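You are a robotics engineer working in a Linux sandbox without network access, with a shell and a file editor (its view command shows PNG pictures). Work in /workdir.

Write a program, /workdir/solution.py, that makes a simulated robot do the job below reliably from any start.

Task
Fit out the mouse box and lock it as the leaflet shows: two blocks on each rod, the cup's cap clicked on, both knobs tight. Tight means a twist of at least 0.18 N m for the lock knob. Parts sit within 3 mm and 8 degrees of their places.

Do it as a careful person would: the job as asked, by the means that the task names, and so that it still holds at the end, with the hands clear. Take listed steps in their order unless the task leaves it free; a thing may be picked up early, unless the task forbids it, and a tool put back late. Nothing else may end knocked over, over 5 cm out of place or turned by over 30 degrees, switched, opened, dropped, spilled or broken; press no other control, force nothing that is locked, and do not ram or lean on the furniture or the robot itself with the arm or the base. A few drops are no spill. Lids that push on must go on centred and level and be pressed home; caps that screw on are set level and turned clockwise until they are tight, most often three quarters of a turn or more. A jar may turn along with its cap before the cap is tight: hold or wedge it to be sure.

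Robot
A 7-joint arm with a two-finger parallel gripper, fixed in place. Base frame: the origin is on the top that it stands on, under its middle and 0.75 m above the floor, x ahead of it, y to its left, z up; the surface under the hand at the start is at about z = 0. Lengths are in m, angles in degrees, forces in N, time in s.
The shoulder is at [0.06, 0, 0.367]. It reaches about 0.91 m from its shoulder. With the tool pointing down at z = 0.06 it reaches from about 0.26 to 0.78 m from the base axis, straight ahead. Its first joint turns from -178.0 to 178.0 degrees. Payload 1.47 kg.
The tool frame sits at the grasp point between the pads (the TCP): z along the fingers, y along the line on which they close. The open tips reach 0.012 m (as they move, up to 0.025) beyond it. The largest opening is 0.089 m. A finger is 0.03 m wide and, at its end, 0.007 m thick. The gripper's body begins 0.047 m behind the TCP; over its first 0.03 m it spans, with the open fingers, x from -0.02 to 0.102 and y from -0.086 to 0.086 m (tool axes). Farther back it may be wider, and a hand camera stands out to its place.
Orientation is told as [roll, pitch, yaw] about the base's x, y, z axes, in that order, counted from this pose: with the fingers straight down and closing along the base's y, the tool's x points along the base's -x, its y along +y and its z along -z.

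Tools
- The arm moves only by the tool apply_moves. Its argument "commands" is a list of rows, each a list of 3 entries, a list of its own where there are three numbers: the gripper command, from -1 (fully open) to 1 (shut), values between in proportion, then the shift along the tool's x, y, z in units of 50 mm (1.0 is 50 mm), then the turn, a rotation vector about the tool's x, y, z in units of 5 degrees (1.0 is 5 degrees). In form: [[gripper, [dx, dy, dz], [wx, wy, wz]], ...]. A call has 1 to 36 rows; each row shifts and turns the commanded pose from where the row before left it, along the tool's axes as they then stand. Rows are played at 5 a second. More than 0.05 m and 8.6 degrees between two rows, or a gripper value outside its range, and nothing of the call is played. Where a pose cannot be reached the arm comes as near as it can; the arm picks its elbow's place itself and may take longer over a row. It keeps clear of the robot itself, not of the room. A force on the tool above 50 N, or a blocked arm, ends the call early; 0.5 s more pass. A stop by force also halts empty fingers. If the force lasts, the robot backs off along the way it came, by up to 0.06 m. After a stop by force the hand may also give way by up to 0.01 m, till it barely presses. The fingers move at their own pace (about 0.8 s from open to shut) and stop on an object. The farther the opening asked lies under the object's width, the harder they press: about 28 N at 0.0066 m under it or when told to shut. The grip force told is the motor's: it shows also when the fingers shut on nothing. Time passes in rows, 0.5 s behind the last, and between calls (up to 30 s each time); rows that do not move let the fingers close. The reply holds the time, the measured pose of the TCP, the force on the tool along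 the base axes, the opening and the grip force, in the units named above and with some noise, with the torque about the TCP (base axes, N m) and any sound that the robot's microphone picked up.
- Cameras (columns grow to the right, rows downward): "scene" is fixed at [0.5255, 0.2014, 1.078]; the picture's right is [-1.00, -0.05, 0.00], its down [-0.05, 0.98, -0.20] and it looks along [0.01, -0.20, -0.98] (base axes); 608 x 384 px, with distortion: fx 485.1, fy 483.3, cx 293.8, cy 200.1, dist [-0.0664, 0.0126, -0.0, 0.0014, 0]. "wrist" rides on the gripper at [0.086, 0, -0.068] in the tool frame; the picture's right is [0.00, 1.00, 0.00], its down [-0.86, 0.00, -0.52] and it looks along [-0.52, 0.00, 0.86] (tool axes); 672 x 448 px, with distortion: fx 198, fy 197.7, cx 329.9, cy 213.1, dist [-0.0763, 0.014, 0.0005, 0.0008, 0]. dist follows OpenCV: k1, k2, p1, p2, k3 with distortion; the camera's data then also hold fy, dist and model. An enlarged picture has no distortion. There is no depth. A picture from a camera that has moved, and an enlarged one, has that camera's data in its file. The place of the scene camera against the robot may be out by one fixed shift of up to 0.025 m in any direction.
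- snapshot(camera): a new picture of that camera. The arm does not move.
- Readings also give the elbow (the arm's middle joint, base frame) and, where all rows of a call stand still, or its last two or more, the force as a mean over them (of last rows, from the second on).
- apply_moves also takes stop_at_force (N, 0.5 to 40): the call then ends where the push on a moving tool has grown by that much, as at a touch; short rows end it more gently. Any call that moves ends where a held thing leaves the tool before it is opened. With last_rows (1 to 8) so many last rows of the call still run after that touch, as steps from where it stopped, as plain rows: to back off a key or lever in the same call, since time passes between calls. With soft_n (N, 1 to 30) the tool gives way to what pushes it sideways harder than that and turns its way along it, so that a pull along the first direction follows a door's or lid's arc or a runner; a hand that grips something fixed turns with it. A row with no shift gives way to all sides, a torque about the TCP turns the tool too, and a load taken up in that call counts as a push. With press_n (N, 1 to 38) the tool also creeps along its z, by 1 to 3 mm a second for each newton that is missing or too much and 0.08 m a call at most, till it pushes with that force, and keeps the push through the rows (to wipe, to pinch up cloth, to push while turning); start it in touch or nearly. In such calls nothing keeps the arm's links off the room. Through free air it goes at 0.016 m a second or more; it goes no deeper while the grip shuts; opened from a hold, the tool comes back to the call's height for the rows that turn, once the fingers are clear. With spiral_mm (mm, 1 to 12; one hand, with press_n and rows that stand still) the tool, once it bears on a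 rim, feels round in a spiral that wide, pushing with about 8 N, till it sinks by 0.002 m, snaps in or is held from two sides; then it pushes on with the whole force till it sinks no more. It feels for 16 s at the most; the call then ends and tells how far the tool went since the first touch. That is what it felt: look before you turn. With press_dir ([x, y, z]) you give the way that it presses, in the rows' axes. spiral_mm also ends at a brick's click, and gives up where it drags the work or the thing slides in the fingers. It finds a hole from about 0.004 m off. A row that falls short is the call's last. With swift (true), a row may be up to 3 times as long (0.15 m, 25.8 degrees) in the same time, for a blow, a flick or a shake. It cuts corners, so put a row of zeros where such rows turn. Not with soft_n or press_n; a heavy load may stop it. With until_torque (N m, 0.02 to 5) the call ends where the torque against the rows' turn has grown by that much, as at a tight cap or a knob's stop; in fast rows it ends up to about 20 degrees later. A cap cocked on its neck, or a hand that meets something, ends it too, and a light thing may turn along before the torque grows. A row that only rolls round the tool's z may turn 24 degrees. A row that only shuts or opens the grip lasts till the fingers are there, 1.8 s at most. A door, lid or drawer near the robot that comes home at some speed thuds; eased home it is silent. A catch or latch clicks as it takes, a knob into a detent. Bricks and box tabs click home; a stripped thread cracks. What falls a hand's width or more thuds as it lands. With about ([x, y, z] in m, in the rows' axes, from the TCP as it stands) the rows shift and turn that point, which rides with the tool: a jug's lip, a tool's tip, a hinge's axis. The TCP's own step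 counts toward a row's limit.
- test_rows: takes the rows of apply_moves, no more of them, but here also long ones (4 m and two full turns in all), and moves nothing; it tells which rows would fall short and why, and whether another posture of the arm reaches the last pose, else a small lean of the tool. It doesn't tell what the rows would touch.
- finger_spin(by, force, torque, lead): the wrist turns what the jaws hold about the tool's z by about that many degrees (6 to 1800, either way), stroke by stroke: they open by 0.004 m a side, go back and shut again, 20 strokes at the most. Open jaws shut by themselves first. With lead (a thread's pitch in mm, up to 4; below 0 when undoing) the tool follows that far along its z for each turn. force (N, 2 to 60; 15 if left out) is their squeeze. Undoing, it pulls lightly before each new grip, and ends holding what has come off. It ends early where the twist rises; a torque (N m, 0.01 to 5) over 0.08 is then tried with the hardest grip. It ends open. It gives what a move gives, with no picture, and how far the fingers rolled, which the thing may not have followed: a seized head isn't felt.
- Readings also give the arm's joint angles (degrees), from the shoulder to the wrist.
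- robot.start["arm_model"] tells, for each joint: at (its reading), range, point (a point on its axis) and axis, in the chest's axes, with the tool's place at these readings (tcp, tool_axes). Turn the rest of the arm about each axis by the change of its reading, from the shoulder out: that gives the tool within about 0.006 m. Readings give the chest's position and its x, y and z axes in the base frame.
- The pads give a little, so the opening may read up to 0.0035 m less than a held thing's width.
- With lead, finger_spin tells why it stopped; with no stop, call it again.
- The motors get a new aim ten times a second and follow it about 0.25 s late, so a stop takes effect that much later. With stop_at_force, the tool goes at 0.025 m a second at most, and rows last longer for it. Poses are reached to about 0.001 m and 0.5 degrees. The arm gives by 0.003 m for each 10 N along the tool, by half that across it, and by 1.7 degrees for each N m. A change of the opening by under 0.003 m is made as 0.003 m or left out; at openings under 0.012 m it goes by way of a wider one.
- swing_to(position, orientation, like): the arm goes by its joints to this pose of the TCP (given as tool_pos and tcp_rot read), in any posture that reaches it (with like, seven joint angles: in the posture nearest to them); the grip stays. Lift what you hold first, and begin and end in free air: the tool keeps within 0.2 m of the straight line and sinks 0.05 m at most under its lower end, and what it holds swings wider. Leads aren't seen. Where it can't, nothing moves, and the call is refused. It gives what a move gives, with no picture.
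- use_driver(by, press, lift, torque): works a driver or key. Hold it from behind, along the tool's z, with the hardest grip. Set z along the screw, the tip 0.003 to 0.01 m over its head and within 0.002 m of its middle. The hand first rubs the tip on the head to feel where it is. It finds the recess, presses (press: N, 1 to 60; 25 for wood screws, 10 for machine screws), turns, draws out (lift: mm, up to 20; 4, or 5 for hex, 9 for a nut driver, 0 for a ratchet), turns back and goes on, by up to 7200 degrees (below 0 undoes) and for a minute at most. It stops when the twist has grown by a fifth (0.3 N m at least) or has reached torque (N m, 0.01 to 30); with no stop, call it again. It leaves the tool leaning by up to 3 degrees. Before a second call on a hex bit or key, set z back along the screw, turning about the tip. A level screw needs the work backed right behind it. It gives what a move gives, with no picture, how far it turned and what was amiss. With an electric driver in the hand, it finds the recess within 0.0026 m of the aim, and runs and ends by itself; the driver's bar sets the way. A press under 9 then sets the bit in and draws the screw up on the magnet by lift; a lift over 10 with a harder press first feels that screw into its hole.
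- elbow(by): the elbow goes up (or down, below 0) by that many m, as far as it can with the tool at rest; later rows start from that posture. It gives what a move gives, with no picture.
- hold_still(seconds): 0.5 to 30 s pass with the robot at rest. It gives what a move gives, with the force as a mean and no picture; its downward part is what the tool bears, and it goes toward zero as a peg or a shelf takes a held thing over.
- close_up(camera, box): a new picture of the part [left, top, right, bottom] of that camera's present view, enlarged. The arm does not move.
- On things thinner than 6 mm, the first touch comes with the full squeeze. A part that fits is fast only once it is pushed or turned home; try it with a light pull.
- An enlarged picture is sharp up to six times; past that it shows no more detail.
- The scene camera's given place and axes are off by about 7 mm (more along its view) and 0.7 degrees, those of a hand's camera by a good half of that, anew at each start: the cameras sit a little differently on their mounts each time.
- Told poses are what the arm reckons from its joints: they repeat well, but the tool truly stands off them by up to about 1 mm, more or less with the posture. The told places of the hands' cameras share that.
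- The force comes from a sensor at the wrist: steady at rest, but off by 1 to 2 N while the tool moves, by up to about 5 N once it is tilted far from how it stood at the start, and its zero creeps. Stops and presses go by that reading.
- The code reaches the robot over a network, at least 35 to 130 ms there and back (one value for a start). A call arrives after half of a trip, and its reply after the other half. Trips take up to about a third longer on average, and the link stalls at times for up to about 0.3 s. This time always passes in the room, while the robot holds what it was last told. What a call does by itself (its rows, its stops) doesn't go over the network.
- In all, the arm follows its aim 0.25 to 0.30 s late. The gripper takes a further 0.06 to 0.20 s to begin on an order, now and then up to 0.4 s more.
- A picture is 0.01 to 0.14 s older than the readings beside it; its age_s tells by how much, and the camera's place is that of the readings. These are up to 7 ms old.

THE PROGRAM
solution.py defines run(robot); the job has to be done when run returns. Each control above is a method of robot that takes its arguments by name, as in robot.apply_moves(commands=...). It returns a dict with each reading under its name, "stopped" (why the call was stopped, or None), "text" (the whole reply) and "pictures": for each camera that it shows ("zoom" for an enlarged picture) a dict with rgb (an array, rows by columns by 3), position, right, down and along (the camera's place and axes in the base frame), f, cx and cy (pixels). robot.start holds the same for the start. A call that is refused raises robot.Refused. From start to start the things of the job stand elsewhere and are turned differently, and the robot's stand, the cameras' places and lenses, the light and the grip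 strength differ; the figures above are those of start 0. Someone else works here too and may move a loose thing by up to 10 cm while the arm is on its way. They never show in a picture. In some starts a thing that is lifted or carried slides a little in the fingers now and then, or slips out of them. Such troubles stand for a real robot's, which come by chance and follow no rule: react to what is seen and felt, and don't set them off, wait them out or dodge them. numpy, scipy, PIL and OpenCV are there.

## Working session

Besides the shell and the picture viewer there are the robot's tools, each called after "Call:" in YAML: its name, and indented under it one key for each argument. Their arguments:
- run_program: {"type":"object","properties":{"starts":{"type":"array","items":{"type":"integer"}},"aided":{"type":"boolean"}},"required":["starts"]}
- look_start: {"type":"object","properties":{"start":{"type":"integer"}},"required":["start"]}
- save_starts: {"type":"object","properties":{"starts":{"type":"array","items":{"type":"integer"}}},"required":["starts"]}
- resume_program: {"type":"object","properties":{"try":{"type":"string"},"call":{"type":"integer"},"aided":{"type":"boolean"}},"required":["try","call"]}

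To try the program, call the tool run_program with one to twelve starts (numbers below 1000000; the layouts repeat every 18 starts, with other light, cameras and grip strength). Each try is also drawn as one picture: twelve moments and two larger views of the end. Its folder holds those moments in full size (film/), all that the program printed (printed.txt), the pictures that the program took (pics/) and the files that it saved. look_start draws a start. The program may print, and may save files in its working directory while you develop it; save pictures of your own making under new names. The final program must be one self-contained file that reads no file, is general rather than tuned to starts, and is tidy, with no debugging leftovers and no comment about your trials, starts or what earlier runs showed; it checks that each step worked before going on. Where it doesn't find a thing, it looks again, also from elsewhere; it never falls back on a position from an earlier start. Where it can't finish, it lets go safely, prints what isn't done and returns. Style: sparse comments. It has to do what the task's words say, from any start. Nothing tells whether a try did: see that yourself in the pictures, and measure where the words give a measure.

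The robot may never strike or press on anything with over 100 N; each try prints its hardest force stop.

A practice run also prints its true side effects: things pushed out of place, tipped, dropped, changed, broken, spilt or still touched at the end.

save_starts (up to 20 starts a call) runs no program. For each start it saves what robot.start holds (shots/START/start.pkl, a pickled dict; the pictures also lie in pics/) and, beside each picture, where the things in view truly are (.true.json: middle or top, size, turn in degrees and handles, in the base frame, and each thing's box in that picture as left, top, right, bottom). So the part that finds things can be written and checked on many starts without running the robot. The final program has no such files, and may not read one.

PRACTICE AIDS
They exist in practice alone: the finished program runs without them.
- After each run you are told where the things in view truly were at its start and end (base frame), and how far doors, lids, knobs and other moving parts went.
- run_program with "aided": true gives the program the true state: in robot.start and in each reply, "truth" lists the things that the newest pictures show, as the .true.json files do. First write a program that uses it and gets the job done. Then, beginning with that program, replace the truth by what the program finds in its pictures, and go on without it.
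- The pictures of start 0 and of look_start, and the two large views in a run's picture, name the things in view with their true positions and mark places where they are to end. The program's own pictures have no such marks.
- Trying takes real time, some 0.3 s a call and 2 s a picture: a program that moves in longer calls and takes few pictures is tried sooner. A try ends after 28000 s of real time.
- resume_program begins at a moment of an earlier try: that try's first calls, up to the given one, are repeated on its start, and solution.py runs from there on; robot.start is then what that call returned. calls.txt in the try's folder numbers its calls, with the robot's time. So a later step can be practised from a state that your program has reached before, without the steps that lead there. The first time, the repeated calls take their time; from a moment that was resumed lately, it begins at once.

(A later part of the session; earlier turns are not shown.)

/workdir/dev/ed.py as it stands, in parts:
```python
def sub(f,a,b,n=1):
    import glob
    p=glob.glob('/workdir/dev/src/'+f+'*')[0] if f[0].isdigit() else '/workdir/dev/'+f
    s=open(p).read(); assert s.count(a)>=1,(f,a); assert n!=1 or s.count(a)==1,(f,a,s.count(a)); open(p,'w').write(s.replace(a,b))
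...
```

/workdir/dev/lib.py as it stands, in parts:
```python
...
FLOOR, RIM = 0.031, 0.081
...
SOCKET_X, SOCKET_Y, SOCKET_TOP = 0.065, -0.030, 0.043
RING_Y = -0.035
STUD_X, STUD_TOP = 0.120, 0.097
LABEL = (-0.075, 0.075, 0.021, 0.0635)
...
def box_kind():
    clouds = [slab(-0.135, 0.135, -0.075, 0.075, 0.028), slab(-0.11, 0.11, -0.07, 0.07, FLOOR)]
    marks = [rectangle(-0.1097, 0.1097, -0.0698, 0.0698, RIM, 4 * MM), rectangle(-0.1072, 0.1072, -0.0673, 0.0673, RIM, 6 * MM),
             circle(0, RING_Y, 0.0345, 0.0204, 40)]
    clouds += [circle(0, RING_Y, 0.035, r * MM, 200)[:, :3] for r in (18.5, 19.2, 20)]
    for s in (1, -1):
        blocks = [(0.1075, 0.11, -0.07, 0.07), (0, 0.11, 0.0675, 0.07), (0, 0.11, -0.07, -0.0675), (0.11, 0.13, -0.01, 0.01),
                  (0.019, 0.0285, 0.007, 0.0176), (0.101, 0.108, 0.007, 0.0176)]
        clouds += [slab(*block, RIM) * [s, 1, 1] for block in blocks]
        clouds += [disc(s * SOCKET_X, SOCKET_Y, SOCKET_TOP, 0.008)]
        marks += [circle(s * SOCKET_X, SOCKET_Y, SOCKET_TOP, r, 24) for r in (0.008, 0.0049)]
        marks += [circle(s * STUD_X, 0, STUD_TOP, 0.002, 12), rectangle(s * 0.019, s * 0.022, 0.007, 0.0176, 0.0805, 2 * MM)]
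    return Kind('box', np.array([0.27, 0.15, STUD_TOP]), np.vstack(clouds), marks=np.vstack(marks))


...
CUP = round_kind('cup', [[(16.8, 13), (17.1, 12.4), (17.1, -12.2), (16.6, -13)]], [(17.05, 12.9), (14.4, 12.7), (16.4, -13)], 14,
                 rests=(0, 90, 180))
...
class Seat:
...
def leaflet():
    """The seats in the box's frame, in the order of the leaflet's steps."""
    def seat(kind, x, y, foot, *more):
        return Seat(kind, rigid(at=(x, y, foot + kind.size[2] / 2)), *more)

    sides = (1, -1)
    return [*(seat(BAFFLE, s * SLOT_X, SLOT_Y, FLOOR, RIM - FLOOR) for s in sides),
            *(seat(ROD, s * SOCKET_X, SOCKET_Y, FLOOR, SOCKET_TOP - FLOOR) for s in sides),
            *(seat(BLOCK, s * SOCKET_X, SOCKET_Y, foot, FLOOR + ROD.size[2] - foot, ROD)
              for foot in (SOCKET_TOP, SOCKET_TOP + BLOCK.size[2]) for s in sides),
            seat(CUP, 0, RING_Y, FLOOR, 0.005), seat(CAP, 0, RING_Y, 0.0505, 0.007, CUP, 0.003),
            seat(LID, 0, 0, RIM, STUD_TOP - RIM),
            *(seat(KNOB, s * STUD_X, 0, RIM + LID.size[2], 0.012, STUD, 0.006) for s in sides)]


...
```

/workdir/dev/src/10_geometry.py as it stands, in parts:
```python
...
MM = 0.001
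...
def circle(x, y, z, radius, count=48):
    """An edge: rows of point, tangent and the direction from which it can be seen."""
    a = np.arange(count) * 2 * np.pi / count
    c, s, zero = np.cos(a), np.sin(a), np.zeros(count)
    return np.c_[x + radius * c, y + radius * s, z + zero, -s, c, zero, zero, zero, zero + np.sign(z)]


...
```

```bash
cd /workdir && sed -n 331,640p dev/src/60_job.py; cat dev/drop.py dev/build.sh
```

```text
    def check_hold(self):
        if self.held and (self.arm.gap < self.width - 0.0036 or 'left the tool' in (self.arm.reading['stopped'] or '')):
            part, self.held, self.in_hand = self.held, None, None
            self.parts.remove(part)
            raise Lost(f'the {part.kind.name} slipped out', part.kind, self.arm.tool[:3, 3])

    def lose(self, part, why):
        self.parts.remove(part)
        raise Lost(f'the {part.kind.name} {why}', part.kind, part.at)

    def fetch(self, part, seat):
        """Picks a part up; returns the plan that its grip was chosen for."""
        arm, kind = self.arm, part.kind
        plan = self.reachable(self.plan(part, seat))
        for _ in range(3):
            pick, before = plan.pick, part.pose
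            arm.opening = max(pick.opening, 0.04)
            self.go(moved(pick.tool, (0.09 if kind is LID else 0.05) * UP))
            if self.refit(part, arm.look(part.at, kind.size.max() / 2 + 0.02), 7) < (kind.sure if part.tilt < 3 else FOUND):
                self.lose(part, 'is not where it was')
            plan = self.reachable(self.plan(part, seat))
            if np.linalg.norm(part.at - before[:3, 3]) < 0.008 and angle(plan.pick.tool[:3, 2], pick.tool[:3, 2]) < 20:
                break
        pick, width = plan.pick, plan.grip.width
        above = moved(pick.tool, 0.02 * way_out(pick.tool))
        arm.opening = pick.opening
        hover = moved(above, 0.025 * UP)
        if np.linalg.norm(turn_vector(hover[:3, :3].T @ arm.tool[:3, :3])) > 12:
            self.go(hover)
        arm.settle(hover)
        arm.follow(line(hover, above, 0.005) + line(above, pick.tool, 0.003), stop_at_force=8)
        short = arm.tool[2, 3] - pick.tool[2, 3]
        if short < 0.003:
            if arm.reading['stopped']:
                arm.shift(0.0012 * UP)
            arm.grip(0)
            self.held, self.width = part, width
            self.in_hand = Body(kind, inverse(arm.tool) @ part.pose)
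            if -0.0036 < arm.gap - width < 0.002 and self.look_in_hand(arm.look(part.at, kind.size.max() / 2 + 0.02, part), False):
                arm.shift(0.016 * (part.axis if kind in (ROD, BAFFLE) and part.tilt < 35 else UP), 0.005)
                self.check_hold()
                return plan
            self.held, self.in_hand = None, None
            arm.grip(pick.opening)
        arm.follow(line(arm.tool, above, 0.01) + [hover])
        self.lose(part, 'was not between the fingers')

    def look_in_hand(self, view, may_have_slid):
        """Measures the held part, which shifts as the fingers close and may slide later; tells whether it was made out."""
        part, relief, side = self.held, self.relief(), view.tool[:3, 1]
        part.pose = view.tool @ self.in_hand.pose
        if len(contours(part, view, relief)[0]) < 20:
            return True
        sight, pads = unit(across(part.at - view.eye, side)), apply(view.tool, 0.015 * UP)
        axes, trials = np.c_[sight, side, np.cross(sight, side)], [(0, part.pose)]
        if may_have_slid:
            slides = grid(range(-12, 13, 4), [0], range(-12, 13, 3)) @ axes.T
            if part.kind is ROD:  # too thin for its size to tell its distance
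                slides = np.outer(range(-14, 14, 2), way_out(view.tool))
            trials += [(0.06 + 0.002 * abs(slide[2]) + 0.008 * apart(slide, 0), moved(part.pose, slide * MM))
                       for slide in slides if np.linalg.norm(slide) < 14.5]
            trials += [(0.28, rigid(turn(by * side), pads) @ moved(part.pose, -pads)) for by in (-14, -7, 7, 14)]
        best = -1, part.pose
        for doubt, pose in sorted(trials, key=lambda trial: trial[0]):
            if best[0] < 0.95 - doubt:
                view.held = Body(part.kind, pose)
                shift = (0.3 if part.kind is ROD else 1.5 if doubt else 0.7, 1, 1)
                tilt = (0.5, 1, 1.5) if doubt or not may_have_slid else 0.3
                quality = fit(view.held, [view], relief, axes * shift, view.tool[:3, :3] * tilt, (2, 1.5, 1, 0.5)) - doubt
                best = max(best, (quality, view.held.pose), key=lambda result: result[0])
        view.held = part
        if best[0] < 0.65 * part.kind.sure:
            return False
        part.pose, self.in_hand.pose = best[1], inverse(view.tool) @ best[1]
        return True

    def deliver(self, plan):
        """Carries the held part to the plan's seat, sets it in and lets go."""
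        arm, part, seat = self.arm, self.held, plan.seat
        place = plan.goal.stand(plan.grip)
        lie = max(plan.goal.poses, key=lambda pose: (pose * (place.tool @ self.in_hand.pose))[:3, :3].sum())
        anchor = self.anchor(seat)
        lie = inverse(anchor.pose) @ lie

        def goal():
            return anchor.pose @ lie @ inverse(self.in_hand.pose)

        for spiral in (4, 5, 7, 7):
            self.go(moved(goal(), (seat.entry + HOVER) * UP))
            view = arm.look(apply(arm.tool, self.in_hand.at) - 0.01 * UP, part.kind.size.max() / 2 + 0.035, part)
            if not self.look_in_hand(view, True) and seat.entry:
                raise Trouble(f'the {part.kind.name} cannot be made out in the hand')
            if anchor is self.box and part.kind not in (LID, KNOB):
                self.track_box(view)
            if apart(goal()[:3, 3], arm.tool[:3, 3]) < 0.015:
                mouth = self.mouth(seat, view, apply(goal(), self.in_hand.at))
                if self.set_down(seat, moved(goal(), mouth * (seat.guide is not ROD)), mouth * (seat.guide is ROD), spiral):
                    break
                arm.shift(max(0.0, goal()[2, 3] + seat.entry + HOVER - arm.tool[2, 3]) * UP, 0.01)
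                self.check_hold()
        else:
            raise Trouble(f'the {part.kind.name} does not go in')
        self.let_go(place.opening)
        if not seat.entry:
            self.lose(part, 'was set down to be gripped anew')
        pose = anchor.pose @ lie
        self.confirm(part, moved(pose, np.clip(part.at[2] - pose[2, 3], seat.proud / 2, seat.proud) * UP))

    def mouth(self, seat, view, centre):
        """How far the top of the seat's guide lies off the seat's middle."""
        guide = next((body for body in self.parts + self.fixtures if body.kind is seat.guide and apart(body.at, centre) < 0.01), None)
        if guide is None:
            return np.zeros(3)
        if guide.kind in (STUD, CUP, ROD_HOLDER):
            trial = Body(guide.kind, guide.pose)
            if fit(trial, [view], self.relief(guide), (1.5, 1.5, 0.3), 0.1, (2, 1, 0.6)) > 0.5:
                guide.pose = trial.pose
        return (guide.top - centre) * [1, 1, 0]

    def set_down(self, seat, goal, offset, spiral):
        """Lowers the held part by feel, entering with an offset; tells whether it went in."""
        arm, force = self.arm, 5 if seat.kind is ROD else 7
        above, entry, engaged = (moved(goal, offset + (seat.entry + height) * UP) for height in (0.016, 0.003, -0.004))
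        deepest = moved(goal, -0.005 * UP)
        arm.settle(above, 0.01)
        self.check_hold()
        arm.follow(line(above, entry, 0.004) + line(entry, engaged, 0.002) + line(engaged, deepest, 0.003), stop_at_force=force)
        allowed = max(seat.proud + 0.0027, 0.35 * seat.entry) if seat.entry else 0.03
        early, gained, searched = arm.tool[2, 3] - goal[2, 3] - seat.entry, 1.0, False
        for _ in range(7):
            self.check_hold()
            height = arm.tool[2, 3] - goal[2, 3]
            if height <= allowed or searched and gained < 0.7 * MM:
                break
            if gained < 0.7 * MM:
                arm.follow([arm.tool] * 3, press_n=force + 3, spiral_mm=spiral, press_dir=(-arm.tool[2, :3]).tolist())
                searched = True
            else:
                arm.shift(-(height + 0.005) * UP, 0.002, stop_at_force=force)
            gained = height - (arm.tool[2, 3] - goal[2, 3])
        if arm.tool[2, 3] - goal[2, 3] <= allowed:
            return True
        if seat.kind is ROD and 0.002 < abs(early) < 0.012:  # the height of the touch tells how far it is from the camera
            sight = unit(self.in_hand.at - arm.camera[:3, 3])
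            self.in_hand.pose = moved(self.in_hand.pose, sight * early / max(-arm.tool[2, :3] @ sight, 0.5))
        return False

    def let_go(self, opening):
        arm = self.arm
        self.held.pose = arm.tool @ self.in_hand.pose
        self.held, self.in_hand = None, None
        arm.grip(opening)
        clear = moved(arm.tool, 0.02 * way_out(arm.tool))
        arm.follow(line(arm.tool, clear, 0.01) + line(clear, moved(clear, 0.035 * UP), 0.02))

    def confirm(self, part, pose):
        """Checks by sight that a part sits in a pose."""
        arm, kind, at = self.arm, part.kind, pose[:3, 3]
        half, anchor = kind.size.max() / 2 + 0.035, self.anchor(part)
        part.pose, pose = pose, inverse(anchor.pose) @ pose
        if arm.tool[2, 3] > 0.125:
            arm.grip(FULL_GAP)
        for direction in (None,) * (kind is not BAFFLE) + self.sight_lines(part):
            view = arm.look(at, half) if direction is None else self.view(at, max(0.18, 2 * half), half, direction)
            if anchor is self.box and kind not in (LID, KNOB):
                self.track_box(view)
            part.pose = anchor.pose @ pose
            if self.refit(part, view, 2) > kind.sure and apart(part.at, apply(anchor.pose, pose[:3, 3])) < 0.003:
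                return
        self.lose(part, 'is not where it was put')

    def fill(self, seat):
        loose = self.loose(seat.kind)
        if not loose:
            raise Lost(f'no {seat.kind.name} is in sight', seat.kind, seat.at)
        part = min(loose, key=lambda part: self.plan(part, seat).cost - 30 * self.on_box(part) + apart(part.at, seat.at))
        self.deliver(self.fetch(part, seat))

    def press(self, part, seat, forces):
        """Sets the closed fingertips on a part with each of some forces; tells whether it clicked, and notes its height."""
        arm, heard = self.arm, False
        below = [other for other in self.parts if apart(other.at, part.at) < 0.01]
        tool = self.stand_over(np.r_[part.at[:2], seat.at[2] + part.kind.size[2] / 2], 0, below)
        self.go(moved(tool, 0.04 * UP))
        arm.grip(0)
        arm.settle(moved(tool, (seat.proud + 0.006) * UP))
        for force in forces:
            arm.shift(tool[:3, 3] - (0.004 + 0.0004 * force) * UP - arm.tool[:3, 3], 0.002 if force > 5 else 0.001, stop_at_force=force)
            heard |= 'snap' in arm.reading['text'] or 'click' in arm.reading['text']
            proud = arm.tool[2, 3] - tool[2, 3]
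            arm.shift(0.006 * UP)
        arm.shift(0.05 * UP)
        part.pose = moved(part.pose, (seat.at[2] + proud - part.at[2]) * UP)
        return heard

    def click_on(self, cap, seat):
        heard = self.press(cap, seat, (30, 3))
        self.confirm(cap, cap.pose)
        if not heard and cap.at[2] - seat.at[2] > 0.0005:
            raise Trouble('the cap did not click on')

    def tighten(self, knob, seat):
        arm = self.arm
        tool = self.stand_over(knob.top - 0.01 * UP, KNOB.size[0], [knob])
        arm.opening = KNOB.size[0] + 0.012
        self.go(moved(tool, 0.03 * UP))
        arm.settle(moved(tool, 0.02 * UP))
        arm.shift(-0.02 * UP, 0.004, stop_at_force=8)
        for _ in range(5):
            arm.reading = self.robot.finger_spin(by=1080, force=15, torque=TIGHT, lead=1.0)
            if arm.reading['stopped']:
                break
        tight = 'twist' in (arm.reading['stopped'] or '')
        arm.grip(KNOB.size[0] + 0.012)
        arm.shift(0.03 * UP)
        self.press(knob, seat, (3,))
        if not tight or knob.at[2] - seat.at[2] > 0.002:
            self.confirm(knob, knob.pose)
            raise Trouble('the knob is not tight')

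    def check_inside(self):
        """A last look at what the lid will hide."""
        view = self.view(apply(self.box.pose, 0.06 * UP), 0.2, 0.09)
        self.track_box(view)
        for part in [part for part in self.parts if self.on_box(part) and part.kind in (BAFFLE, BLOCK, CAP)]:
            covered = any(other.kind is BLOCK and apart(other.at, part.at) < 0.01 and other.at[2] > part.at[2] for other in self.parts)
            if not covered and self.refit(Body(part.kind, part.pose), view, 2) < 0.45:
                self.confirm(part, part.pose)
        self.checked = True

    def open_seats(self):
        return [seat for seat in self.seats() if not self.sitter(seat) or seat.proud and self.sitter(seat) not in self.driven]

    def step(self, seat):
        part = self.sitter(seat)
        if self.arm.flipped:
            self.arm.unwind()
        if part:
            (self.click_on if part.kind is CAP else self.tighten)(part, seat)
            self.driven.add(part)
        elif seat.kind is LID and not self.checked:
            self.check_inside()
        else:
            self.fill(seat)

    def put_down(self):
        """Sets whatever the hand holds in a holder or on a free spot, or failing that on what lies below."""
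        part, relief = self.held, self.relief()
        grip = Grip(inverse(self.in_hand.pose), self.width, 0.0, 0)
        goals = [(detour, stop, Approach(self.arm, part.kind, stop.pose, relief, grip.hand[None, :3, :3], stop.any_heading))
                 for detour, stop in self.stops(part, relief)]
        detour, stop, goal = min(goals, key=lambda goal: goal[0] + goal[2].stand(grip).cost)
        try:
            if goal.stand(grip).tool is not None:
                return self.deliver(Plan(detour, part, grip, stop, None, goal))
            self.go(moved(self.arm.tool, (stop.at - apply(self.arm.tool, self.in_hand.at)) * [1, 1, 0]))
        except Lost:
            raise
        except Trouble as trouble:
            print(trouble)
        self.arm.shift(-self.arm.tool[2, 3] * UP, 0.004, stop_at_force=5)
        self.check_hold()
        self.let_go(min(self.width + 0.012, FULL_GAP))
        self.lose(part, 'was put down')

    def recover(self, trouble):
        """Empties the hand and finds what has been lost; tells whether the job can go on."""
        lost = None
        for _ in range(4):
            print(trouble)
            lost = trouble if isinstance(trouble, Lost) else lost
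            try:
                if self.held:
                    self.put_down()
                elif lost:
                    self.hunt(lost.kind, lost.near)
                return True
            except Missing as missing:
                print(missing)
                return False
            except Trouble as another:
                trouble = another
        return False

    def work(self):
        self.find_box()
        self.survey()
        fewest, steps = len(self.seats()) + 1, 0
        while (seats := self.open_seats()) and steps < 9:
            fewest, steps = min(fewest, len(seats)), 1 if len(seats) < fewest else steps + 1
            try:
                self.step(seats[0])
            except Trouble as trouble:
                if not self.recover(trouble):
                    return


def run(robot):
    job = Job(robot)
    try:
        job.work()
    except (Trouble, robot.Refused) as trouble:
        job.recover(trouble)
    job.arm.shift(max(0.0, 0.25 - job.arm.tool[2, 3]) * UP, 0.03)
    job.arm.grip(FULL_GAP)
    left = [seat.kind.name for seat in job.open_seats()]
    print('Not done: ' + ', '.join(left) if left else 'The box is fitted out and locked.')


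# ======== drop injector (development only)
_DROP = dict(baffle=0.5, rod=0.7, block=0.3, cup=0.6, cap=0.6, lid=0.3, knob=0.5)
_T.cap = 1700; _T.rng = None; _T.done = set(); _T.skip = set()
def _key(seat): return seat.kind.name, int(round(seat.at[0] / 0.06)), int(round(seat.at[2] / 0.016 - 0.2)) * (seat.kind is BLOCK)
def _inject(fn, n, k):
    if 'go' not in [f.name for f in traceback.extract_stack()[-6:]] or not _T.job.held: return fn(**k)
    rows = k['commands']; f = _T.drop; _T.drop = None
    i = int(f * len(rows)); o = float(np.clip(1 - 2 * (_T.job.width + 0.016) / FULL_GAP, -1, 1)); z = [[0, 0, 0], [0, 0, 0]]
    rows = rows[:i] + [[o, *r[1:]] for r in (rows[i:] + [[0, *z]] * 3)[:3]] + [[1.0, *z]] * 4
    _log('INJECT', _T.job.held.kind.name, '%.2f' % f); builtins.print('[%d] INJECT %s %.2f' % (_T.n, _T.job.held.kind.name, f))
    if len(rows) > 36: fn(commands=rows[:-8]); _T.n += 1; rows = rows[-8:]
    r = fn(commands=rows); r['stopped'] = 'left the tool'; return r
_deliver = Job.deliver
def _dl(s, plan):
    if _T.rng is None: _T.rng = np.random.default_rng(int(s.robot.start['pictures']['wrist']['rgb'].astype(np.int64).sum()))
    key = _key(plan.seat)
    if s.on_box(plan.seat) and key not in _T.done:
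        _T.done.add(key)
        if _T.rng.random() < _DROP.get(plan.part.kind.name, 0): _T.drop = float(max(_T.rng.uniform(0.05, 1), _T.rng.uniform(-0.5, 1)))
    return _deliver(s, plan)
Job.deliver = _dl
_open = Job.open_seats
Job.open_seats = lambda s: [seat for seat in _open(s) if _key(seat) not in _T.skip]
def _work(self):
    self.find_box(); self.survey()
    last, steps = None, 0
    while (seats := self.open_seats()):
        steps = steps + 1 if last == _key(seats[0]) else 1; last = _key(seats[0]); ok = steps < 8
        if ok:
            try: self.step(seats[0])
            except Trouble as trouble: ok = self.recover(trouble)
        if not ok:
            print('GIVEN UP', last); _T.skip.add(last)
            if last[0] in ('rod', 'block'): _T.skip |= {_key(s) for s in self.seats() if s.kind is BLOCK and _key(s)[1] == last[1]}
            if last[0] == 'cup': _T.skip.add(('cap', 0, 0))
            if last[0] == 'lid' or self.held: return
            self.checked = True
Job.work = _work
#!/bin/bash
cd /workdir; cat dev/src/*.py > dev/lib.py
if [ "$1" = final ]; then cp dev/lib.py solution.py; else cat dev/lib.py dev/trace.py $(for f in "$@"; do echo dev/$f.py; done) > solution.py; fi
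python -c "import ast;ast.parse(open('solution.py').read())"
```

```bash
cd /workdir && cat dev/trace.py dev/ed.py dev/rv.py dev/l2.sh dev/lg.sh; ls; ls dev; ls tries 2>/dev/null | tail -30
```

```text
# ======== development tracer (not part of the final program)
import resource, pickle, time, traceback, builtins
np.set_printoptions(precision=1, suppress=True, linewidth=200)
_NAMES = {'baffle': 'baffle', 'rod': 'bait rod', 'block': 'bait block', 'cup': 'lure cup', 'cap': 'vented cap', 'knob': 'lock knob', 'lid': 'box lid'}
class _T: n = 0; truth = None; job = None; views = []; f = None; depth = 0; t0 = 0; notes = []; drop = None; carries = 0; cap = 900
def _log(*a):
    builtins.print('%3d %4.0f' % (_T.n, time.process_time()), ' ' * _T.depth, *a, file=_T.f, flush=True)
def print(*a):
    _log('PRINT', *a); builtins.print('[%d]' % _T.n, *a)
class _Proxy:
    def __init__(s, r): s._r = r; s.start = r.start; s.Refused = r.Refused
    def __getattr__(s, n):
        fn = getattr(s._r, n)
        def call(**k):
            if _T.n > _T.cap: raise RuntimeError('call cap')
            r = _inject(fn, n, k) if n == 'apply_moves' and _T.drop else fn(**k); _T.n += 1
            if n == 'close_up' and r.get('truth') is not None: t = r['truth']; _T.truth = t['things'] if isinstance(t, dict) else t
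            if n == 'test_rows':
                if 'would fall short' in r: _log('test_rows', r['text'][:200].replace('\n', ' '))
            elif n != 'close_up':
                ex = [x for x in r['text'].split('\n') if x.split(':')[0] not in ('clock', 'tool_pos', 'tcp_rot', 'contact_force', 'torque', 'finger_gap', 'finger_force', 'joint angles', 'elbow', 'chest position', 'chest axes', "joints allow a turn about the tool's z of")]
                p = apply(_T.job.arm.base, r['tool_pos']) * 1e3
                _log('.', n[:5], len(k.get('commands', [])), {a: b for a, b in k.items() if a not in ('commands', 'press_dir')} or '', p, 'F', r['contact_force'], 'gap %.1f' % (r['finger_gap'] * 1e3), 'J', np.round(r['joint angles']).astype(int).tolist(), 'el %.2f' % r['elbow'][2], ex or '')
            return r
        return call
def _inject(fn, n, k): return fn(**k)
def _err(b):
    if not _T.truth or b.kind.name not in _NAMES: return ''
    B = _T.job.arm.base; c = [(apply(B, t['centre']) - (0.010 * UP if b.kind is LID else 0), t) for t in _T.truth if t['name'] == _NAMES[b.kind.name]]
    if not c: return 'truth none'
    p, t = min(c, key=lambda c: np.linalg.norm(c[0] - b.at)); return 'err %s tilt %s' % ((b.at - p) * 1e3, t.get('tilt'))
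def _b(b): return '%s %s tilt %.1f %s' % (b.kind.name, b.at * 1e3, b.tilt, _err(b))
def _wrap(cls, name, before=None, after=None):
    fn = getattr(cls, name)
    def w(s, *a, **k):
        if before: _log(name, before(s, *a, **k)); _T.depth += 1
        try: r = fn(s, *a, **k)
        finally: _T.depth -= bool(before)
        if after: _log(name, '->', after(s, r, *a, **k))
        return r
    setattr(cls, name, w)
def _look(s, v, *a, **k):
    j = _T.job
    _T.views.append(dict(n=_T.n, base=s.base.copy(), mount=s.mount.copy(), tool=v.tool, gap=v.gap, truth=_T.truth, box=j.box.pose, caller=[f.name for f in traceback.extract_stack()[-9:] if f.name not in ('w', '_look', '<lambda>')],
                         parts=[(b.kind.name, b.pose.copy(), b is j.held) for b in j.parts + j.fixtures], in_hand=j.in_hand.pose.copy() if j.in_hand else None))
    pickle.dump(_T.views, open('views.pkl', 'wb')); return 'pic %d f %.0f' % (_T.n, v.f)
_wrap(Arm, 'look', None, _look)
_wrap(Job, 'survey_box', lambda s, r: r[:3, 3], lambda s, r, *a: '%s base %s yaw %.2f tilt %s mount %s %s' % (r, inverse(s.arm.base)[:3, 3] * 1e3, -turn_vector(s.arm.base[:3, :3])[2], turn_vector(s.box.pose[:3, :3]) * 10, s.arm.mount[:3, 3] * 1e3, turn_vector(s.arm.mount[:3, :3])))
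_wrap(Job, 'track_box', None, lambda s, r, v: '%s %.2f q %.2f' % (s.box.at * 1e3, turn_vector(s.box.pose[:3, :3])[2], match(s.box, [v], s.relief())))
_wrap(Search, 'best', None, lambda s, r, R, at, up, c: '%s %s n=%d ' % (s.kind.name, 'standing' if up else 'fallen', len(at)) + '; '.join('%.2f %s t%.0f' % (q, (b.at * 1e3).round(), b.tilt) for q, b in r[:6]))
_wrap(Job, 'press', None, lambda s, r, b, seat, f: '%s proud %.1f' % (r, (b.at[2] - seat.at[2]) * 1e3))
_wrap(Job, 'verify', None, lambda s, r, b: r)
_wrap(Job, 'note', None, lambda s, r, b: _b(b))
_wrap(Job, 'refit', None, lambda s, r, b, *a: '%.2f %s' % (r, _b(b)))
_wrap(Job, 'look_in_hand', None, lambda s, r, v, j: '%s %.2f hand %s axis %s %s' % (r, match(s.held, [v], s.relief()), s.in_hand.at * 1e3, s.in_hand.pose[:3, 2] * 57.3, _b(s.held)))
_wrap(Job, 'reachable', None, lambda s, p, *a: 'cost %.1f to %s w %.0f in hand %s lean %.0f open %.0f/%.0f' % (p.cost, p.seat.at * 1e3, p.grip.width * 1e3, inverse(p.grip.hand)[:3, 3] * 1e3, angle(p.pick.tool[:3, 2], -UP), p.pick.opening * 1e3, p.goal.stand(p.grip).opening * 1e3))
_wrap(Job, 'mouth', None, lambda s, r, *a: r * 1e3)
_wrap(Job, 'set_down', lambda s, seat, g, o, sp: g[:3, 3] * 1e3, lambda s, r, seat, g, o, sp: '%s off %s' % (r, (s.arm.tool[:3, 3] - g[:3, 3]) * 1e3))
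_wrap(Job, 'drag', lambda s, b: _b(b), lambda s, r, b: b.at * 1e3)
for _n in ('fetch', 'confirm', 'click_on', 'tighten'): _wrap(Job, _n, lambda s, b, *a: _b(b))
_wrap(Job, 'deliver', lambda s, p: p.part.kind.name)
_wrap(Job, 'hunt', lambda s, k, p: (k.name, p * 1e3), lambda s, r, k, p: _b(s.parts[-1]))
_wrap(Job, 'inspect', lambda s, k, p, r, top: (k.name, p * 1e3, r), lambda s, r, *a: r and _b(r))
for _n in ('survey', 'check_inside', 'put_down'): _wrap(Job, _n, lambda s: '')
_init = Job.__init__
def _new(s, robot): _T.job = s; _init(s, robot)
Job.__init__ = _new
_run = run
def run(robot):
    _T.f = open('log.txt', 'w')
    try: _run(_Proxy(robot))
    except Exception: _log(traceback.format_exc()); builtins.print(traceback.format_exc()[-700:])
    builtins.print('calls', _T.n, 'pics', len(_T.views), 'cpu %.0f' % time.process_time(), 'rss', resource.getrusage(resource.RUSAGE_SELF).ru_maxrss // 1024)
def sub(f,a,b,n=1):
    import glob
    p=glob.glob('/workdir/dev/src/'+f+'*')[0] if f[0].isdigit() else '/workdir/dev/'+f
    s=open(p).read(); assert s.count(a)>=1,(f,a); assert n!=1 or s.count(a)==1,(f,a,s.count(a)); open(p,'w').write(s.replace(a,b))
def method(f,name,new):
    """replaces def name(...) up to the next def/class/section at the same or lower indent"""
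    import glob,re
    p=glob.glob('/workdir/dev/src/'+f+'*')[0]; s=open(p).read()
    m=list(re.finditer(r'^( *)def %s\('%name,s,re.M)); assert len(m)==1,(name,len(m)); m=m[0]; ind=len(m.group(1))
    e=re.compile(r'\n\n+(?= {0,%d}[^ \n])'%ind).search(s,m.end()); e=e.start() if e else len(s.rstrip())
    open(p,'w').write(s[:m.start()]+new.strip('\n')+s[e:] if new.strip() else s[:m.start()].rstrip('\n')+s[e:])
import sys; sys.path.insert(0,'/workdir/dev')
from lib import *; import pic,pickle,glob,time
np.set_printoptions(precision=2,suppress=True,linewidth=170)
KINDS={k.name:k for k in (BAFFLE,ROD,BLOCK,CUP,CAP,KNOB,LID,STUD,ROD_HOLDER,BAFFLE_HOLDER)}
NAMES={'baffle':BAFFLE,'bait rod':ROD,'bait block':BLOCK,'lure cup':CUP,'vented cap':CAP,'lock knob':KNOB,'box lid':LID}
class Run:
    def __init__(s,d):
        s.d=d if d.startswith('/') else '/workdir/runs/'+d; s.V={v['n']:v for v in pickle.load(open(s.d+'/views.pkl','rb'))}
        fs=[f for f in sorted(glob.glob(s.d+'/pics/*_zoom.png'),key=lambda f:int(f.split('/')[-1].split('_')[0]))]; fs=fs[1:1+len(s.V)]
        for v,f in zip(s.V.values(),fs): v['file']=f
        s._bare=None
    def view(s,n):
        m=s.V[n]; v=View(pic.load(m['file']),m['base'],m['mount'],m['tool'],m['gap']); return v
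    def bodies(s,n): return [Body(KINDS[k],p.copy()) for k,p,h in s.V[n]['parts'] if not h]
    def held(s,n):
        m=s.V[n]; return next((Body(KINDS[k],m['tool']@m['in_hand']) for k,p,h in m['parts'] if h),None)
    def bare(s,n):
        if s._bare is None: s._bare=Relief.bare(list(s.V.values())[-1]['base'])
        return s._bare
    def relief(s,n,bodies=None): return s.bare(n).plus([Body(BOX,s.V[n]['box']).cloud]+[b.cloud for b in (s.bodies(n) if bodies is None else bodies)])
    def truth(s,n,kind=None):
        m=s.V[n]; return [(NAMES[t['name']],apply(m['base'],t['centre'])-(.01*UP if t['name']=='box lid' else 0),t) for t in m['truth'] or [] if t['name'] in NAMES and kind in (None,NAMES[t['name']])]
    def by(s,name): return [n for n,v in s.V.items() if name in v['caller'][-2:]]
def draw(v,bodies=(),relief=None,gam=.7,sc=1):
    im=cv2.resize((255*(v.rgb[:,:,::-1]/255.)**gam).astype(np.uint8),None,fx=sc,fy=sc,interpolation=cv2.INTER_CUBIC)
    for b in bodies:
        if b.kind.marks is None: continue
        P,_,rim=contours(b,v,relief or Relief(np.zeros(Relief.SHAPE,np.float32)-1))
        for u,r in zip(v.project(P),rim): cv2.circle(im,tuple(np.round((u+.5)*sc-.5).astype(int).tolist()),1,(255,0,255) if r else (0,255,255),-1)
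    return im
def hits(v,b,rel,sc=2,w=300,h=900,gam=.7):
    im=draw(v,sc=sc,gam=gam); P,_,rim=contours(b,v,rel); Q,N,c=trace(b,v,rel,MM); ok=abs((N*(Q-v.eye)).sum(1))<max(.4*MM,1/v.scale(b.at))
    for pts,col in ((P,(0,0,255)),(Q[ok],(0,255,0))):
        for u in v.project(pts): cv2.circle(im,tuple(np.round((u+.5)*sc-.5).astype(int).tolist()),2,col,-1)
    u=(v.project(b.hull).max(0)+v.project(b.hull).min(0))/2*sc; im=np.pad(im,((900,900),(900,900),(0,0)))
    return im[int(u[1])+900-h//2:int(u[1])+900+h//2,int(u[0])+900-w//2:int(u[0])+900+w//2]
def sheet(ims,cols=3,w=560,out='/workdir/dev/out/a.png',labels=None):
    h=int(w*ims[0].shape[0]/ims[0].shape[1]); ims=[cv2.resize(i,(w,h),interpolation=cv2.INTER_AREA) for i in ims]
    for i,l in zip(ims,labels or []): cv2.putText(i,str(l),(5,20),0,.6,(0,255,0),2)
    ims+=[ims[0]*0]*(-len(ims)%cols); cv2.imwrite(out,np.vstack([np.hstack(ims[i:i+cols]) for i in range(0,len(ims),cols)]))
if __name__=='__main__':
    r=Run(sys.argv[1]); ns=[int(a) for a in sys.argv[2:] if a.isdigit()]
    sheet([draw(r.view(n),(r.bodies(n)+[b for b in [r.held(n)] if b])*('plain' not in sys.argv)) for n in ns],min(3,len(ns)),labels=ns)
#!/bin/bash
W=${W:-175} /workdir/dev/lg.sh "$@" | grep -v "best ->\|inspect \|note ->\|mouth ->\|track_box" | sed 's/ J \[[^]]*\] el 0.[0-9]*//; s/^\( *[0-9]*\) *[0-9]* /\1 /'
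#!/bin/bash
# lg.sh run from to [all]
f=/workdir/runs/$1/log.txt; [ -f $f ] || f=$(ls -d /workdir/runs/$1*/log.txt | head -1)
awk -v a=$2 -v b=$3 '$1>=a && $1<=b' $f | grep -v "look ->" | grep -v "standing n=0" | if [ -z "$4" ]; then grep -v " \. appl.* el 0.[0-9]* $" | grep -v "mean force"; else cat; fi | sed 's/; the commanded pose.*//; s/the force on the tool changed by as much as was asked/F/' | cut -c1-${W:-210}
dev
pics
runs
shots
solution.py
start0
ba0.py
base.py
build.sh
crops.py
drop.py
drops.py
ds.py
e1.py
ed.py
fit0.py
fit1.py
hand_tab.py
handgeo.py
l2.sh
lay2.py
lg.sh
lib.py
mon.sh
mont.py
out
pic.py
proto.py
proto2.py
proto3.py
rect.py
rv.py
sheet.py
src
src_017
t_bend.py
t_box0.py
t_box1.py
t_box2.py
t_box3.py
t_cal.py
t_dims.py
t_drag.py
t_hand.py
t_hand2.py
t_hold.py
t_hunt.py
t_k.py
t_leads.py
t_meas.py
t_one.py
t_part.py
t_plan.py
t_ref.py
t_shape.py
t_shape2.py
t_shape3.py
t_shape4.py
t_slide.py
t_survey.py
t_vent.py
trace.py
```

```bash
cd /workdir && cp -r dev/src dev/src_018 && ls runs | tail -12 && cat dev/t_hunt.py dev/t_leads.py dev/t_drag.py && grep -n "hunt\|PRINT" runs/018*24*/log.txt | cut -c1-150 | head -60
```

```text
017_start18
017_start19
017_start20
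017_start21
017_start24
017_start27
018_start18
018_start19
018_start20
018_start21
018_start24
018_start27
import sys,re; sys.path.insert(0,'/workdir/dev')
from rv import *
from multiprocessing import Pool
def cases(prefix):
    for d in sorted(glob.glob('/workdir/runs/%s*'%prefix)):
        r=Run(d); ns=sorted(r.V)
        for l in open(d+'/log.txt'):
            m=re.search(r"inspect \('(\w+)', array\(\[(.*)\]\), ([\d.]+)\)",l)
            if m:
                n=int(l.split()[0]); vs=[k for k in ns if k>n][:3]; top=[k for k in ns if k<=n and r.V[k]['caller'][-2]=='hunt'][-1:]
                yield d,m.group(1),np.array(eval('['+m.group(2)+']'))*MM,float(m.group(3)),top+vs
def one(c):
    d,name,p,rad,vs=c; r=Run(d); kind=KINDS[name]; n=vs[-1]; t0=time.time()
    known=r.bodies(n); tr=[(q,t) for k in vs for _,q,t in r.truth(k,kind) if all(np.linalg.norm(q-b.at)>.007 for b in known if b.kind is kind)]
    known=[b for b in known if b.kind is not ROD or b.tilt<10]; rel=r.relief(n,known)
    seats=[replace(s,pose=r.V[n]['box']@s.pose) for s in leaflet() if s.kind is kind]; seats=[s for s in seats if apart(s.at,p)<rad+.03 and not any(s.holds(b) for b in known)]
    p=np.r_[p[:2],min(rel.under(p,5),FLOOR)+.01]
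    f=Search(kind,[r.view(k) for k in vs],rel,known,p,max(rad,.045)).anyhow(seats)
    if not tr: return '%s %d %s no truth'%(d[-2:],n,name)
    q,t=min(tr,key=lambda x:apart(x[0],p)); inside=apart(q,p)<max(rad,.045)
    tol={LID:.01,BAFFLE:.007}.get(kind,.004); sure=min(kind.sure,.5)
    def dt(b): return min(abs(b.tilt-t['tilt']),abs(180-b.tilt-t['tilt']) if kind.either_way_up else 99)
    good=[(s,b) for s,b in f if np.linalg.norm(b.at-q)<tol and dt(b)<12]; bad=[(s,b) for s,b in f if np.linalg.norm(b.at-q)>tol or dt(b)>12]
    g=good[0][0] if good else -1; b=bad[0][0] if bad else -1
    ok=(g>b and g>sure) if inside or g>b and g>sure else b<sure
    return '%s %s %3d %-6s %s true %s t%3d good %.2f %s bad %.2f %s  %.0fs'%('  ' if ok else 'XX',d[-2:],n,name,'in ' if inside else 'out',(q*1e3).round().astype(int),t['tilt'],g,'%s dt%.0f'%(((good[0][1].at-q)*1e3).round(1),dt(good[0][1])) if good else '',b,'%s t%.0f'%((bad[0][1].at*1e3).round().astype(int),bad[0][1].tilt) if bad else '',time.time()-t0)
if __name__=='__main__':
    cv2.setNumThreads(1)
    cs=[c for c in cases(sys.argv[1]) if len(sys.argv)<3 or c[1] in sys.argv[2:]]
    with Pool(int(__import__('os').environ.get('NP',4))) as P: res=P.map(one,cs,1)
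    open('/workdir/dev/out/hunt.txt','w').write('\n'.join(res)+'\n'); print(len(res),'cases; wrong',sum(x.startswith('XX') for x in res))
import sys,re; sys.path.insert(0,'/workdir/dev')
from rv import *
from multiprocessing import Pool
def cases(prefix):
    for d in sorted(glob.glob('/workdir/runs/%s*'%prefix)):
        r=Run(d); H=[]
        for l in open(d+'/log.txt'):
            m=re.search(r"hunt \('(\w+)'",l)
            if m: H.append((int(l.split()[0]),m.group(1)))
        for n,v in r.V.items():
            if v['caller'][-2]=='hunt': yield d,n,[h for h in H if h[0]<n][-1][1]
def one(c):
    d,n,name=c; r=Run(d); kind=KINDS[name]; t0=time.time(); v=r.view(n)
    known=r.bodies(n); tr=[(q,t) for _,q,t in r.truth(n,kind) if all(np.linalg.norm(q-b.at)>.007 for b in known if b.kind is kind)]
    known=[b for b in known if b.kind is not ROD or b.tilt<10]; rel=r.relief(n,known)
    p=v.on_level(np.array(v.rgb.shape[1::-1])/2,0.02); p[2]=min(rel.under(p,5),FLOOR)+.01
    f=Search(kind,[v],rel,known,p,.14).anyhow()
    tr=[x for x in tr if apart(x[0],p)<.14]
    good=[(i,s) for i,(s,b) in enumerate(f) if tr and min(apart(b.at,x[0]) for x in tr)<.03]; bad=[(s,b) for s,b in f if not tr or min(apart(b.at,x[0]) for x in tr)>=.03]
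    return '%s %3d %-6s %s good %s bad %s %.0fs'%(d[-2:],n,name,[((q*1e3).round().astype(int).tolist(),t['tilt']) for q,t in tr],'#%d %.2f'%good[0] if good else '-','%.2f %s'%(bad[0][0],(bad[0][1].at*1e3).round()) if bad else '-',time.time()-t0)
if __name__=='__main__':
    cv2.setNumThreads(1)
    cs=[c for c in cases(sys.argv[1]) if len(sys.argv)<3 or c[2] in sys.argv[2:]]
    with Pool(2) as P: res=P.map(one,cs,1)
    open('/workdir/dev/out/leads.txt','w').write('\n'.join(res)+'\n'); print(len(res))
import sys; sys.path.insert(0,'/workdir/dev')
from t_plan import *
from multiprocessing import Pool
def one(a):
    name,i=a; rng=np.random.default_rng(i); s=(0,1,2)[i%3]; arm,parts=world(s); kind=[k for k in K.values() if k.name==name][0]
    r=R(); r.start=arm.robot.start; job=Job(r); job.arm=arm; job.bare=Relief.bare(arm.base); job.parts=parts
    job.fixtures=[resting_in(p,HOLDERS[p.kind]) for p in parts if p.kind in HOLDERS]
    seats=leaflet(); idx=rng.choice([j for j,x in enumerate(seats) if x.kind is kind]); todo=list(parts)
    for seat in seats[:idx+1]:
        b=[p for p in todo if p.kind is seat.kind]
        if not b: b=[Body(seat.kind,np.eye(4))]; parts.append(b[0]); todo.append(b[0])
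        b=b[0]; todo.remove(b); b.pose=seat.pose
    rel=job.relief(b)
    for _ in range(20000):
        tilt=rng.choice({ROD:[90],BAFFLE:[90],CAP:[0,180],BLOCK:[0,0,90]}.get(kind,[0,90,180]))
        Rm=turn((rng.uniform(0,360) if kind is not BAFFLE else rng.normal(0,3))*UP)@turn(tilt*EX); b.pose=rigid(Rm,[rng.uniform(-.107,.107),rng.uniform(-.067,.067),FLOOR-(kind.hull@Rm[2]).min()])
        if kind is BAFFLE: b.pose=rigid(turn(90*EX),[b.at[0],.0425,FLOOR+.002])
        if kind is ROD and b.at[1]>.01 and i%3: continue
        if kind is BAFFLE and abs(b.at[0])<.064 or rel.shortfall(b.cloud)<.3*MM and job.on_box(b): break
    else: return name+' nopose'
    t=time.time(); p=job.plan(b,seat); out='%s L%d %s t%d yaw%3.0f cost %.1f %.0fs'%(name,s,(b.at*1e3).round()[:2],tilt,turn_vector(Rm@turn(-tilt*EX))[2]%180,p.cost,time.time()-t)
    for k in range(2):
        if p.grip: break
        t=time.time(); d=plan_drags(arm,b,rel)
        if not d: out+=' NODRAG'; break
        tool,ch=d[0]; shift=apply(ch,b.at)-b.at; b.pose=ch@b.pose; out+=' | spin %.0f'%turn_vector(ch[:3,:3])[2]; p=job.plan(b,seat); out+=' | drag %s lean %.0f cost %.1f %.0fs'%((shift*1e3).round()[:2],angle(tool[:3,2],-UP),p.cost,time.time()-t)
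    return ('ok ' if p.grip else 'XX ')+out
if __name__=='__main__':
    cv2.setNumThreads(1); n=int(sys.argv[1])
    with Pool(2) as P:
        for name in sys.argv[2:]:
            res=P.map(one,[(name,i) for i in range(n)],1); print(name,'direct',sum(x.startswith('ok') and '|' not in x for x in res),'dragged',sum(x.startswith('ok') and '|' in x for x in res),'failed',sum(x.startswith('XX') for x in res))
            print('\n'.join(x for x in res if '|' in x or x.startswith('XX')))
146: 71   28  PRINT the baffle could not be gripped where it lay
147: 71   28  hunt ('baffle', array([-38. , 109. ,  28.9]))
163: 83   32  hunt -> baffle [ 62.7 151.7  30.4] tilt 3.7 err [ 0.8  0.2 -0.3] tilt 0
169: 86   32  PRINT the baffle is not where it was
170: 86   32  hunt ('baffle', array([-61.7, 152.1,  28.9]))
186: 98   36  hunt -> baffle [-61.3 152.1  29.7] tilt 5.6 err [-0.1 -1.   0. ] tilt 6
204:110   36  PRINT the baffle slipped out
205:110   36  hunt ('baffle', array([ 67.2,  84.9, 143.8]))
221:122   41  hunt -> baffle [65.4 94.1 18.8] tilt 60.2 err [-0.6 -1.4  0.2] tilt 60
261:148   53  PRINT the baffle is not where it was
262:148   53  hunt ('baffle', array([58.4, 87.1, 18.8]))
278:160   58  hunt -> baffle [65.4 94.3 19.4] tilt 59.2 err [-0.6 -1.2  0.7] tilt 60
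284:163   66  PRINT the baffle is not where it was
285:163   66  hunt ('baffle', array([58.4, 87.3, 19.4]))
301:175   70  hunt -> baffle [65.5 94.2 19.1] tilt 60.2 err [-0.6 -1.3  0.5] tilt 60
307:178   78  PRINT the baffle is not where it was
308:178   78  hunt ('baffle', array([58.5, 87.2, 19.1]))
324:190   82  hunt -> baffle [65.5 94.1 19.1] tilt 60.1 err [-0.5 -1.4  0.5] tilt 60
330:193   89  PRINT the baffle is not where it was
331:193   89  hunt ('baffle', array([58.5, 87.1, 19.1]))
347:205   93  hunt -> baffle [65.6 94.1 18.7] tilt 60.5 err [-0.4 -1.4  0.1] tilt 60
353:208  102  PRINT the baffle is not where it was
354:208  102  hunt ('baffle', array([58.6, 87.1, 18.7]))
370:220  106  hunt -> baffle [65.4 94.2 18.9] tilt 60.1 err [-0.6 -1.3  0.3] tilt 60
376:223  113  PRINT the baffle is not where it was
377:223  113  hunt ('baffle', array([58.4, 87.2, 18.9]))
393:235  117  hunt -> baffle [65.3 94.2 19.2] tilt 60.1 err [-0.7 -1.3  0.5] tilt 60
399:238  124  PRINT the baffle is not where it was
400:238  124  hunt ('baffle', array([58.3, 87.2, 19.2]))
416:250  128  hunt -> baffle [65.5 94.1 18.7] tilt 60.1 err [-0.5 -1.4  0.1] tilt 60
417:250  128  PRINT GIVEN UP ('baffle', -1, 0)
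435:262  129  PRINT the rod slipped out
436:262  129  hunt ('rod', array([ -2.7, -55.9, 146.6]))
476:295  140  hunt -> rod [ -1.8 -52.6  37.4] tilt 90.0 err [ 1.7  0.1 -5.2] tilt 90
503:313  150  PRINT the rod was set down to be gripped anew
504:313  150  hunt ('rod', array([-165. ,  139.7,    7. ]))
531:335  156  hunt -> rod [-166.3  146.9   10.1] tilt 88.2 err [-1.2  2.1  1.4] tilt 90
574:363  174  PRINT the rod could not be gripped where it lay
575:363  174  hunt ('rod', array([-154.3,  146.9,   10.1]))
616:397  183  hunt -> rod [ 58.7 146.1   8. ] tilt 90.0 err [223.8   2.3  -0.7] tilt 90
629:407  187  PRINT the rod was not between the fingers
630:407  187  hunt ('rod', array([ 54.2, 139.6,   7.9]))
646:419  191  hunt -> rod [ 57.8 145.7   7.9] tilt 90.0 err [223.    1.9  -0.8] tilt 90
658:428  195  PRINT the rod was not between the fingers
659:428  195  hunt ('rod', array([ 54.3, 139.6,   7.9]))
675:440  198  hunt -> rod [ 57.5 145.9   7.9] tilt 90.0 err [222.7   2.1  -0.8] tilt 90
687:449  202  PRINT the rod was not between the fingers
688:449  202  hunt ('rod', array([ 54.2, 139.8,   7.9]))
704:461  205  hunt -> rod [ 57.6 146.1   8. ] tilt 90.0 err [222.7   2.4  -0.7] tilt 90
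716:470  209  PRINT the rod was not between the fingers
717:470  209  hunt ('rod', array([ 54.5, 139.8,   8. ]))
733:482  212  hunt -> rod [ 57.6 146.    8.1] tilt 90.0 err [222.7   2.2  -0.6] tilt 90
745:491  216  PRINT the rod was not between the fingers
746:491  216  hunt ('rod', array([ 54.5, 140.1,   8. ]))
762:503  220  hunt -> rod [ 57.6 145.8   7.9] tilt 90.0 err [222.7   2.   -0.7] tilt 90
774:512  223  PRINT the rod was not between the fingers
775:512  223  hunt ('rod', array([ 54.4, 140.1,   7.9]))
811:542  232  hunt -> rod [ 60.  145.9   7.9] tilt 90.0 err [225.1   2.1  -0.7] tilt 90
812:542  232  PRINT GIVEN UP ('rod', -1, 0)
980:650  242  PRINT the lid slipped out
```

```bash
cd /workdir && export OMP_NUM_THREADS=1 OPENBLAS_NUM_THREADS=1 && cat > /tmp/e.py <<'EOF'
import sys; sys.path.insert(0,'/workdir/dev')
from ed import *
# 1 ring
sub('20','circle(0, RING_Y, 0.0345, 0.0204, 40)]','circle(0, RING_Y, RING_TOP, 0.0201, 40)]')
sub('20','clouds += [circle(0, RING_Y, 0.035, r * MM, 200)[:, :3] for r in (18.5, 19.2, 20)]','clouds += [circle(0, RING_Y, RING_TOP, r * MM, 200)[:, :3] for r in (18.3, 19, 19.8)]')
sub('10','RING_Y = -0.035\n','RING_Y, RING_TOP = -0.035, 0.039\n') if 'RING_Y = -0.035' in open('/workdir/dev/src/10_geometry.py').read() else sub('20','RING_Y = -0.035\n','RING_Y, RING_TOP = -0.035, 0.039\n')
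sub('20','seat(CUP, 0, RING_Y, FLOOR, 0.005)','seat(CUP, 0, RING_Y, FLOOR, RING_TOP - FLOOR)')
EOF
python /tmp/e.py && dev/build.sh && cat dev/t_plan.py | head -40; dev/l2.sh 018_start24 503 580 2>/dev/null | head -5; dev/l2.sh 018_start24 313 365
```

```text
from lay2 import *
import time
np.set_printoptions(precision=2,suppress=True,linewidth=170)
K={'baffle':BAFFLE,'bait rod':ROD,'bait block':BLOCK,'lure cup':CUP,'vented cap':CAP,'lock knob':KNOB,'box lid':LID}
class R: pass
def world(s):
    r=R(); r.start=pickle.load(open('shots/%d/start.pkl'%s,'rb')); arm=Arm(r); arm.base=inverse(truebox(s)); parts=[]
    for t in truth(s):
        if t['name'] in K:
            k=K[t['name']]; c=np.array(t['centre']); c[2]=.005+k.size[2]/2
            parts.append(Body(k,arm.base@rigid(turn((t['yaw']+180)*UP),c)))
    return arm,parts
def desc(arm,st,b):
    T=st.tool; y=np.degrees(np.arctan2(-T[0,1],T[1,1]))%360; ro=arm.roll(T[:3,3],T[:3,:3]); re=arm.posture(T[:3,3],T[:3,2])[1]
    return 'c%.1f yaw%3.0f lean%2.0f J7 %4.0f reach %.2f op %2.0f'%(st.cost,y,angle(T[:3,2],-UP),ro,re,st.opening*1e3)
if __name__=='__main__':
  for k in K.values(): t=time.time(); g,w=grips_of(k); print(k.name,len(g),len(w),round(time.time()-t,1))
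  print(len(hand_points(.03)))
  for s in range(18):
    arm,parts=world(s); T=arm.tool; print(s); ('J7',arm.roll(T[:3,3],T[:3,:3]),arm.reading['joint angles'][6],apply(inverse(arm.base),arm.posture(T[:3,3],T[:3,2])[3]),arm.reading['elbow'])
    bare=Relief.bare(arm.base).plus([BOX.cloud]); todo=list(parts)
    for seat in leaflet():
        b=[p for p in todo if p.kind is seat.kind]
        if not b: continue
        b=b[0]; todo.remove(b); t=time.time(); rel=bare.plus([p.cloud for p in parts if p is not b]); g,w=grips_of(b.kind)
        A,B=Approach(arm,b.kind,b.pose,rel,w),Approach(arm,b.kind,seat.pose,rel,w); c,gr=best_grip(g,A,B,14)
        if gr and c<.5: pass
        elif gr: print('%-6s %.1f'%(b.kind.name,c),'w%2.0f'%(gr.width*1e3),(inverse(gr.hand)[:3,3]*1e3).round(),'|',desc(arm,A.stand(gr),b),'|',desc(arm,B.stand(gr),b),'%.1fs'%(time.time()-t))
        else: print(b.kind.name,'none',time.time()-t)
        b.pose=seat.pose
503  hunt -> rod [ 57.6 145.8   7.9] tilt 90.0 err [222.7   2.   -0.7] tilt 90
503  fetch rod [ 57.6 145.8   7.9] tilt 90.0 err [222.7   2.   -0.7] tilt 90
504   reachable -> cost 13.4 to [-165.  150.    8.] w 48 in hand [ 0.  0. 21.] lean 0 open 60/60
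506   refit -> 0.92 rod [ 54.4 140.1   7.9] tilt 90.0 err [219.5  -3.6  -0.8] tilt 90
507   reachable -> cost 13.4 to [-165.  150.    8.] w 48 in hand [ 0.  0. 21.] lean 0 open 60/60
313  PRINT the rod was set down to be gripped anew
313  hunt ('rod', array([-165. ,  139.7,    7. ]))
331    . elbow 0 {'by': 0.0640309642539556} [-216.4  183.2  148.5] F [-0.5, 0.3, 0.3] gap 88.9 
335  hunt -> rod [-166.3  146.9   10.1] tilt 88.2 err [-1.2  2.1  1.4] tilt 90
335  fetch rod [-240.   -75.1   28.9] tilt 0.0 err [ -74.8 -219.8   20.3] tilt 90
336   reachable -> cost 0.0 to [ 65.1 -30.2  54.4] w 6 in hand [ 0.   0.  30.7] lean 0 open 18/18
338   refit -> 0.85 rod [-240.3  -74.9   28.9] tilt 0.0 err [-0.9 -0.4 -0.8] tilt 0
339   reachable -> cost 0.1 to [ 65.1 -30.2  54.4] w 6 in hand [ 0.   0.  30.7] lean 0 open 18/18
345   look_in_hand -> True 0.25 hand [ 0.7 -0.2 29.7] axis [ -0.5  -0.3 -57.3] rod [-240.3  -74.9   28.9] tilt 0.0 err [-0.9 -0.4 -0.8] tilt 0
346  deliver rod
348   . elbow 0 {'by': 0.03692724862856822} [ 65.  -30.1 118.6] F [-0.4, 0.5, 0.2] gap 5.9 
349   look_in_hand -> True 0.79 hand [ 0.6  0.2 29.6] axis [ -0.5  -0.1 -57.3] rod [ 65.4 -30.   89. ] tilt 0.1 err [-0.  -1.5 -0.7] tilt 0
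349   set_down [ 64.8 -29.9  84.5]
352    . apply 13 {'stop_at_force': 5} [ 64.9 -30.   84.7] F [-0.9, 0.7, 1.0] gap 5.9 ["stopped in row 13: F
352   set_down -> True off [ 0.1 -0.1  0.2]
354   confirm rod [ 65.3 -29.9  55.1] tilt 0.2 err [ -0.1  -1.4 -34.6] tilt 0
356    refit -> 0.64 rod [ 65.  -30.   55.3] tilt 0.3 err [-0.5 -1.5 -0.4] tilt 0
356  fetch rod [-166.3  146.9   10.1] tilt 88.2 err [-1.2  2.1  1.4] tilt 90
356   drag rod [-166.3  146.9   10.1] tilt 88.2 err [-1.2  2.1  1.4] tilt 90
361    . apply 12 {'stop_at_force': 3} [-166.8  146.8   36.2] F [-0.2, 0.6, 1.2] gap 0.0 ["stopped in row 9: F
363   drag -> [-154.3  146.9   10.1]
363  PRINT the rod could not be gripped where it lay
363  hunt ('rod', array([-154.3,  146.9,   10.1]))
```

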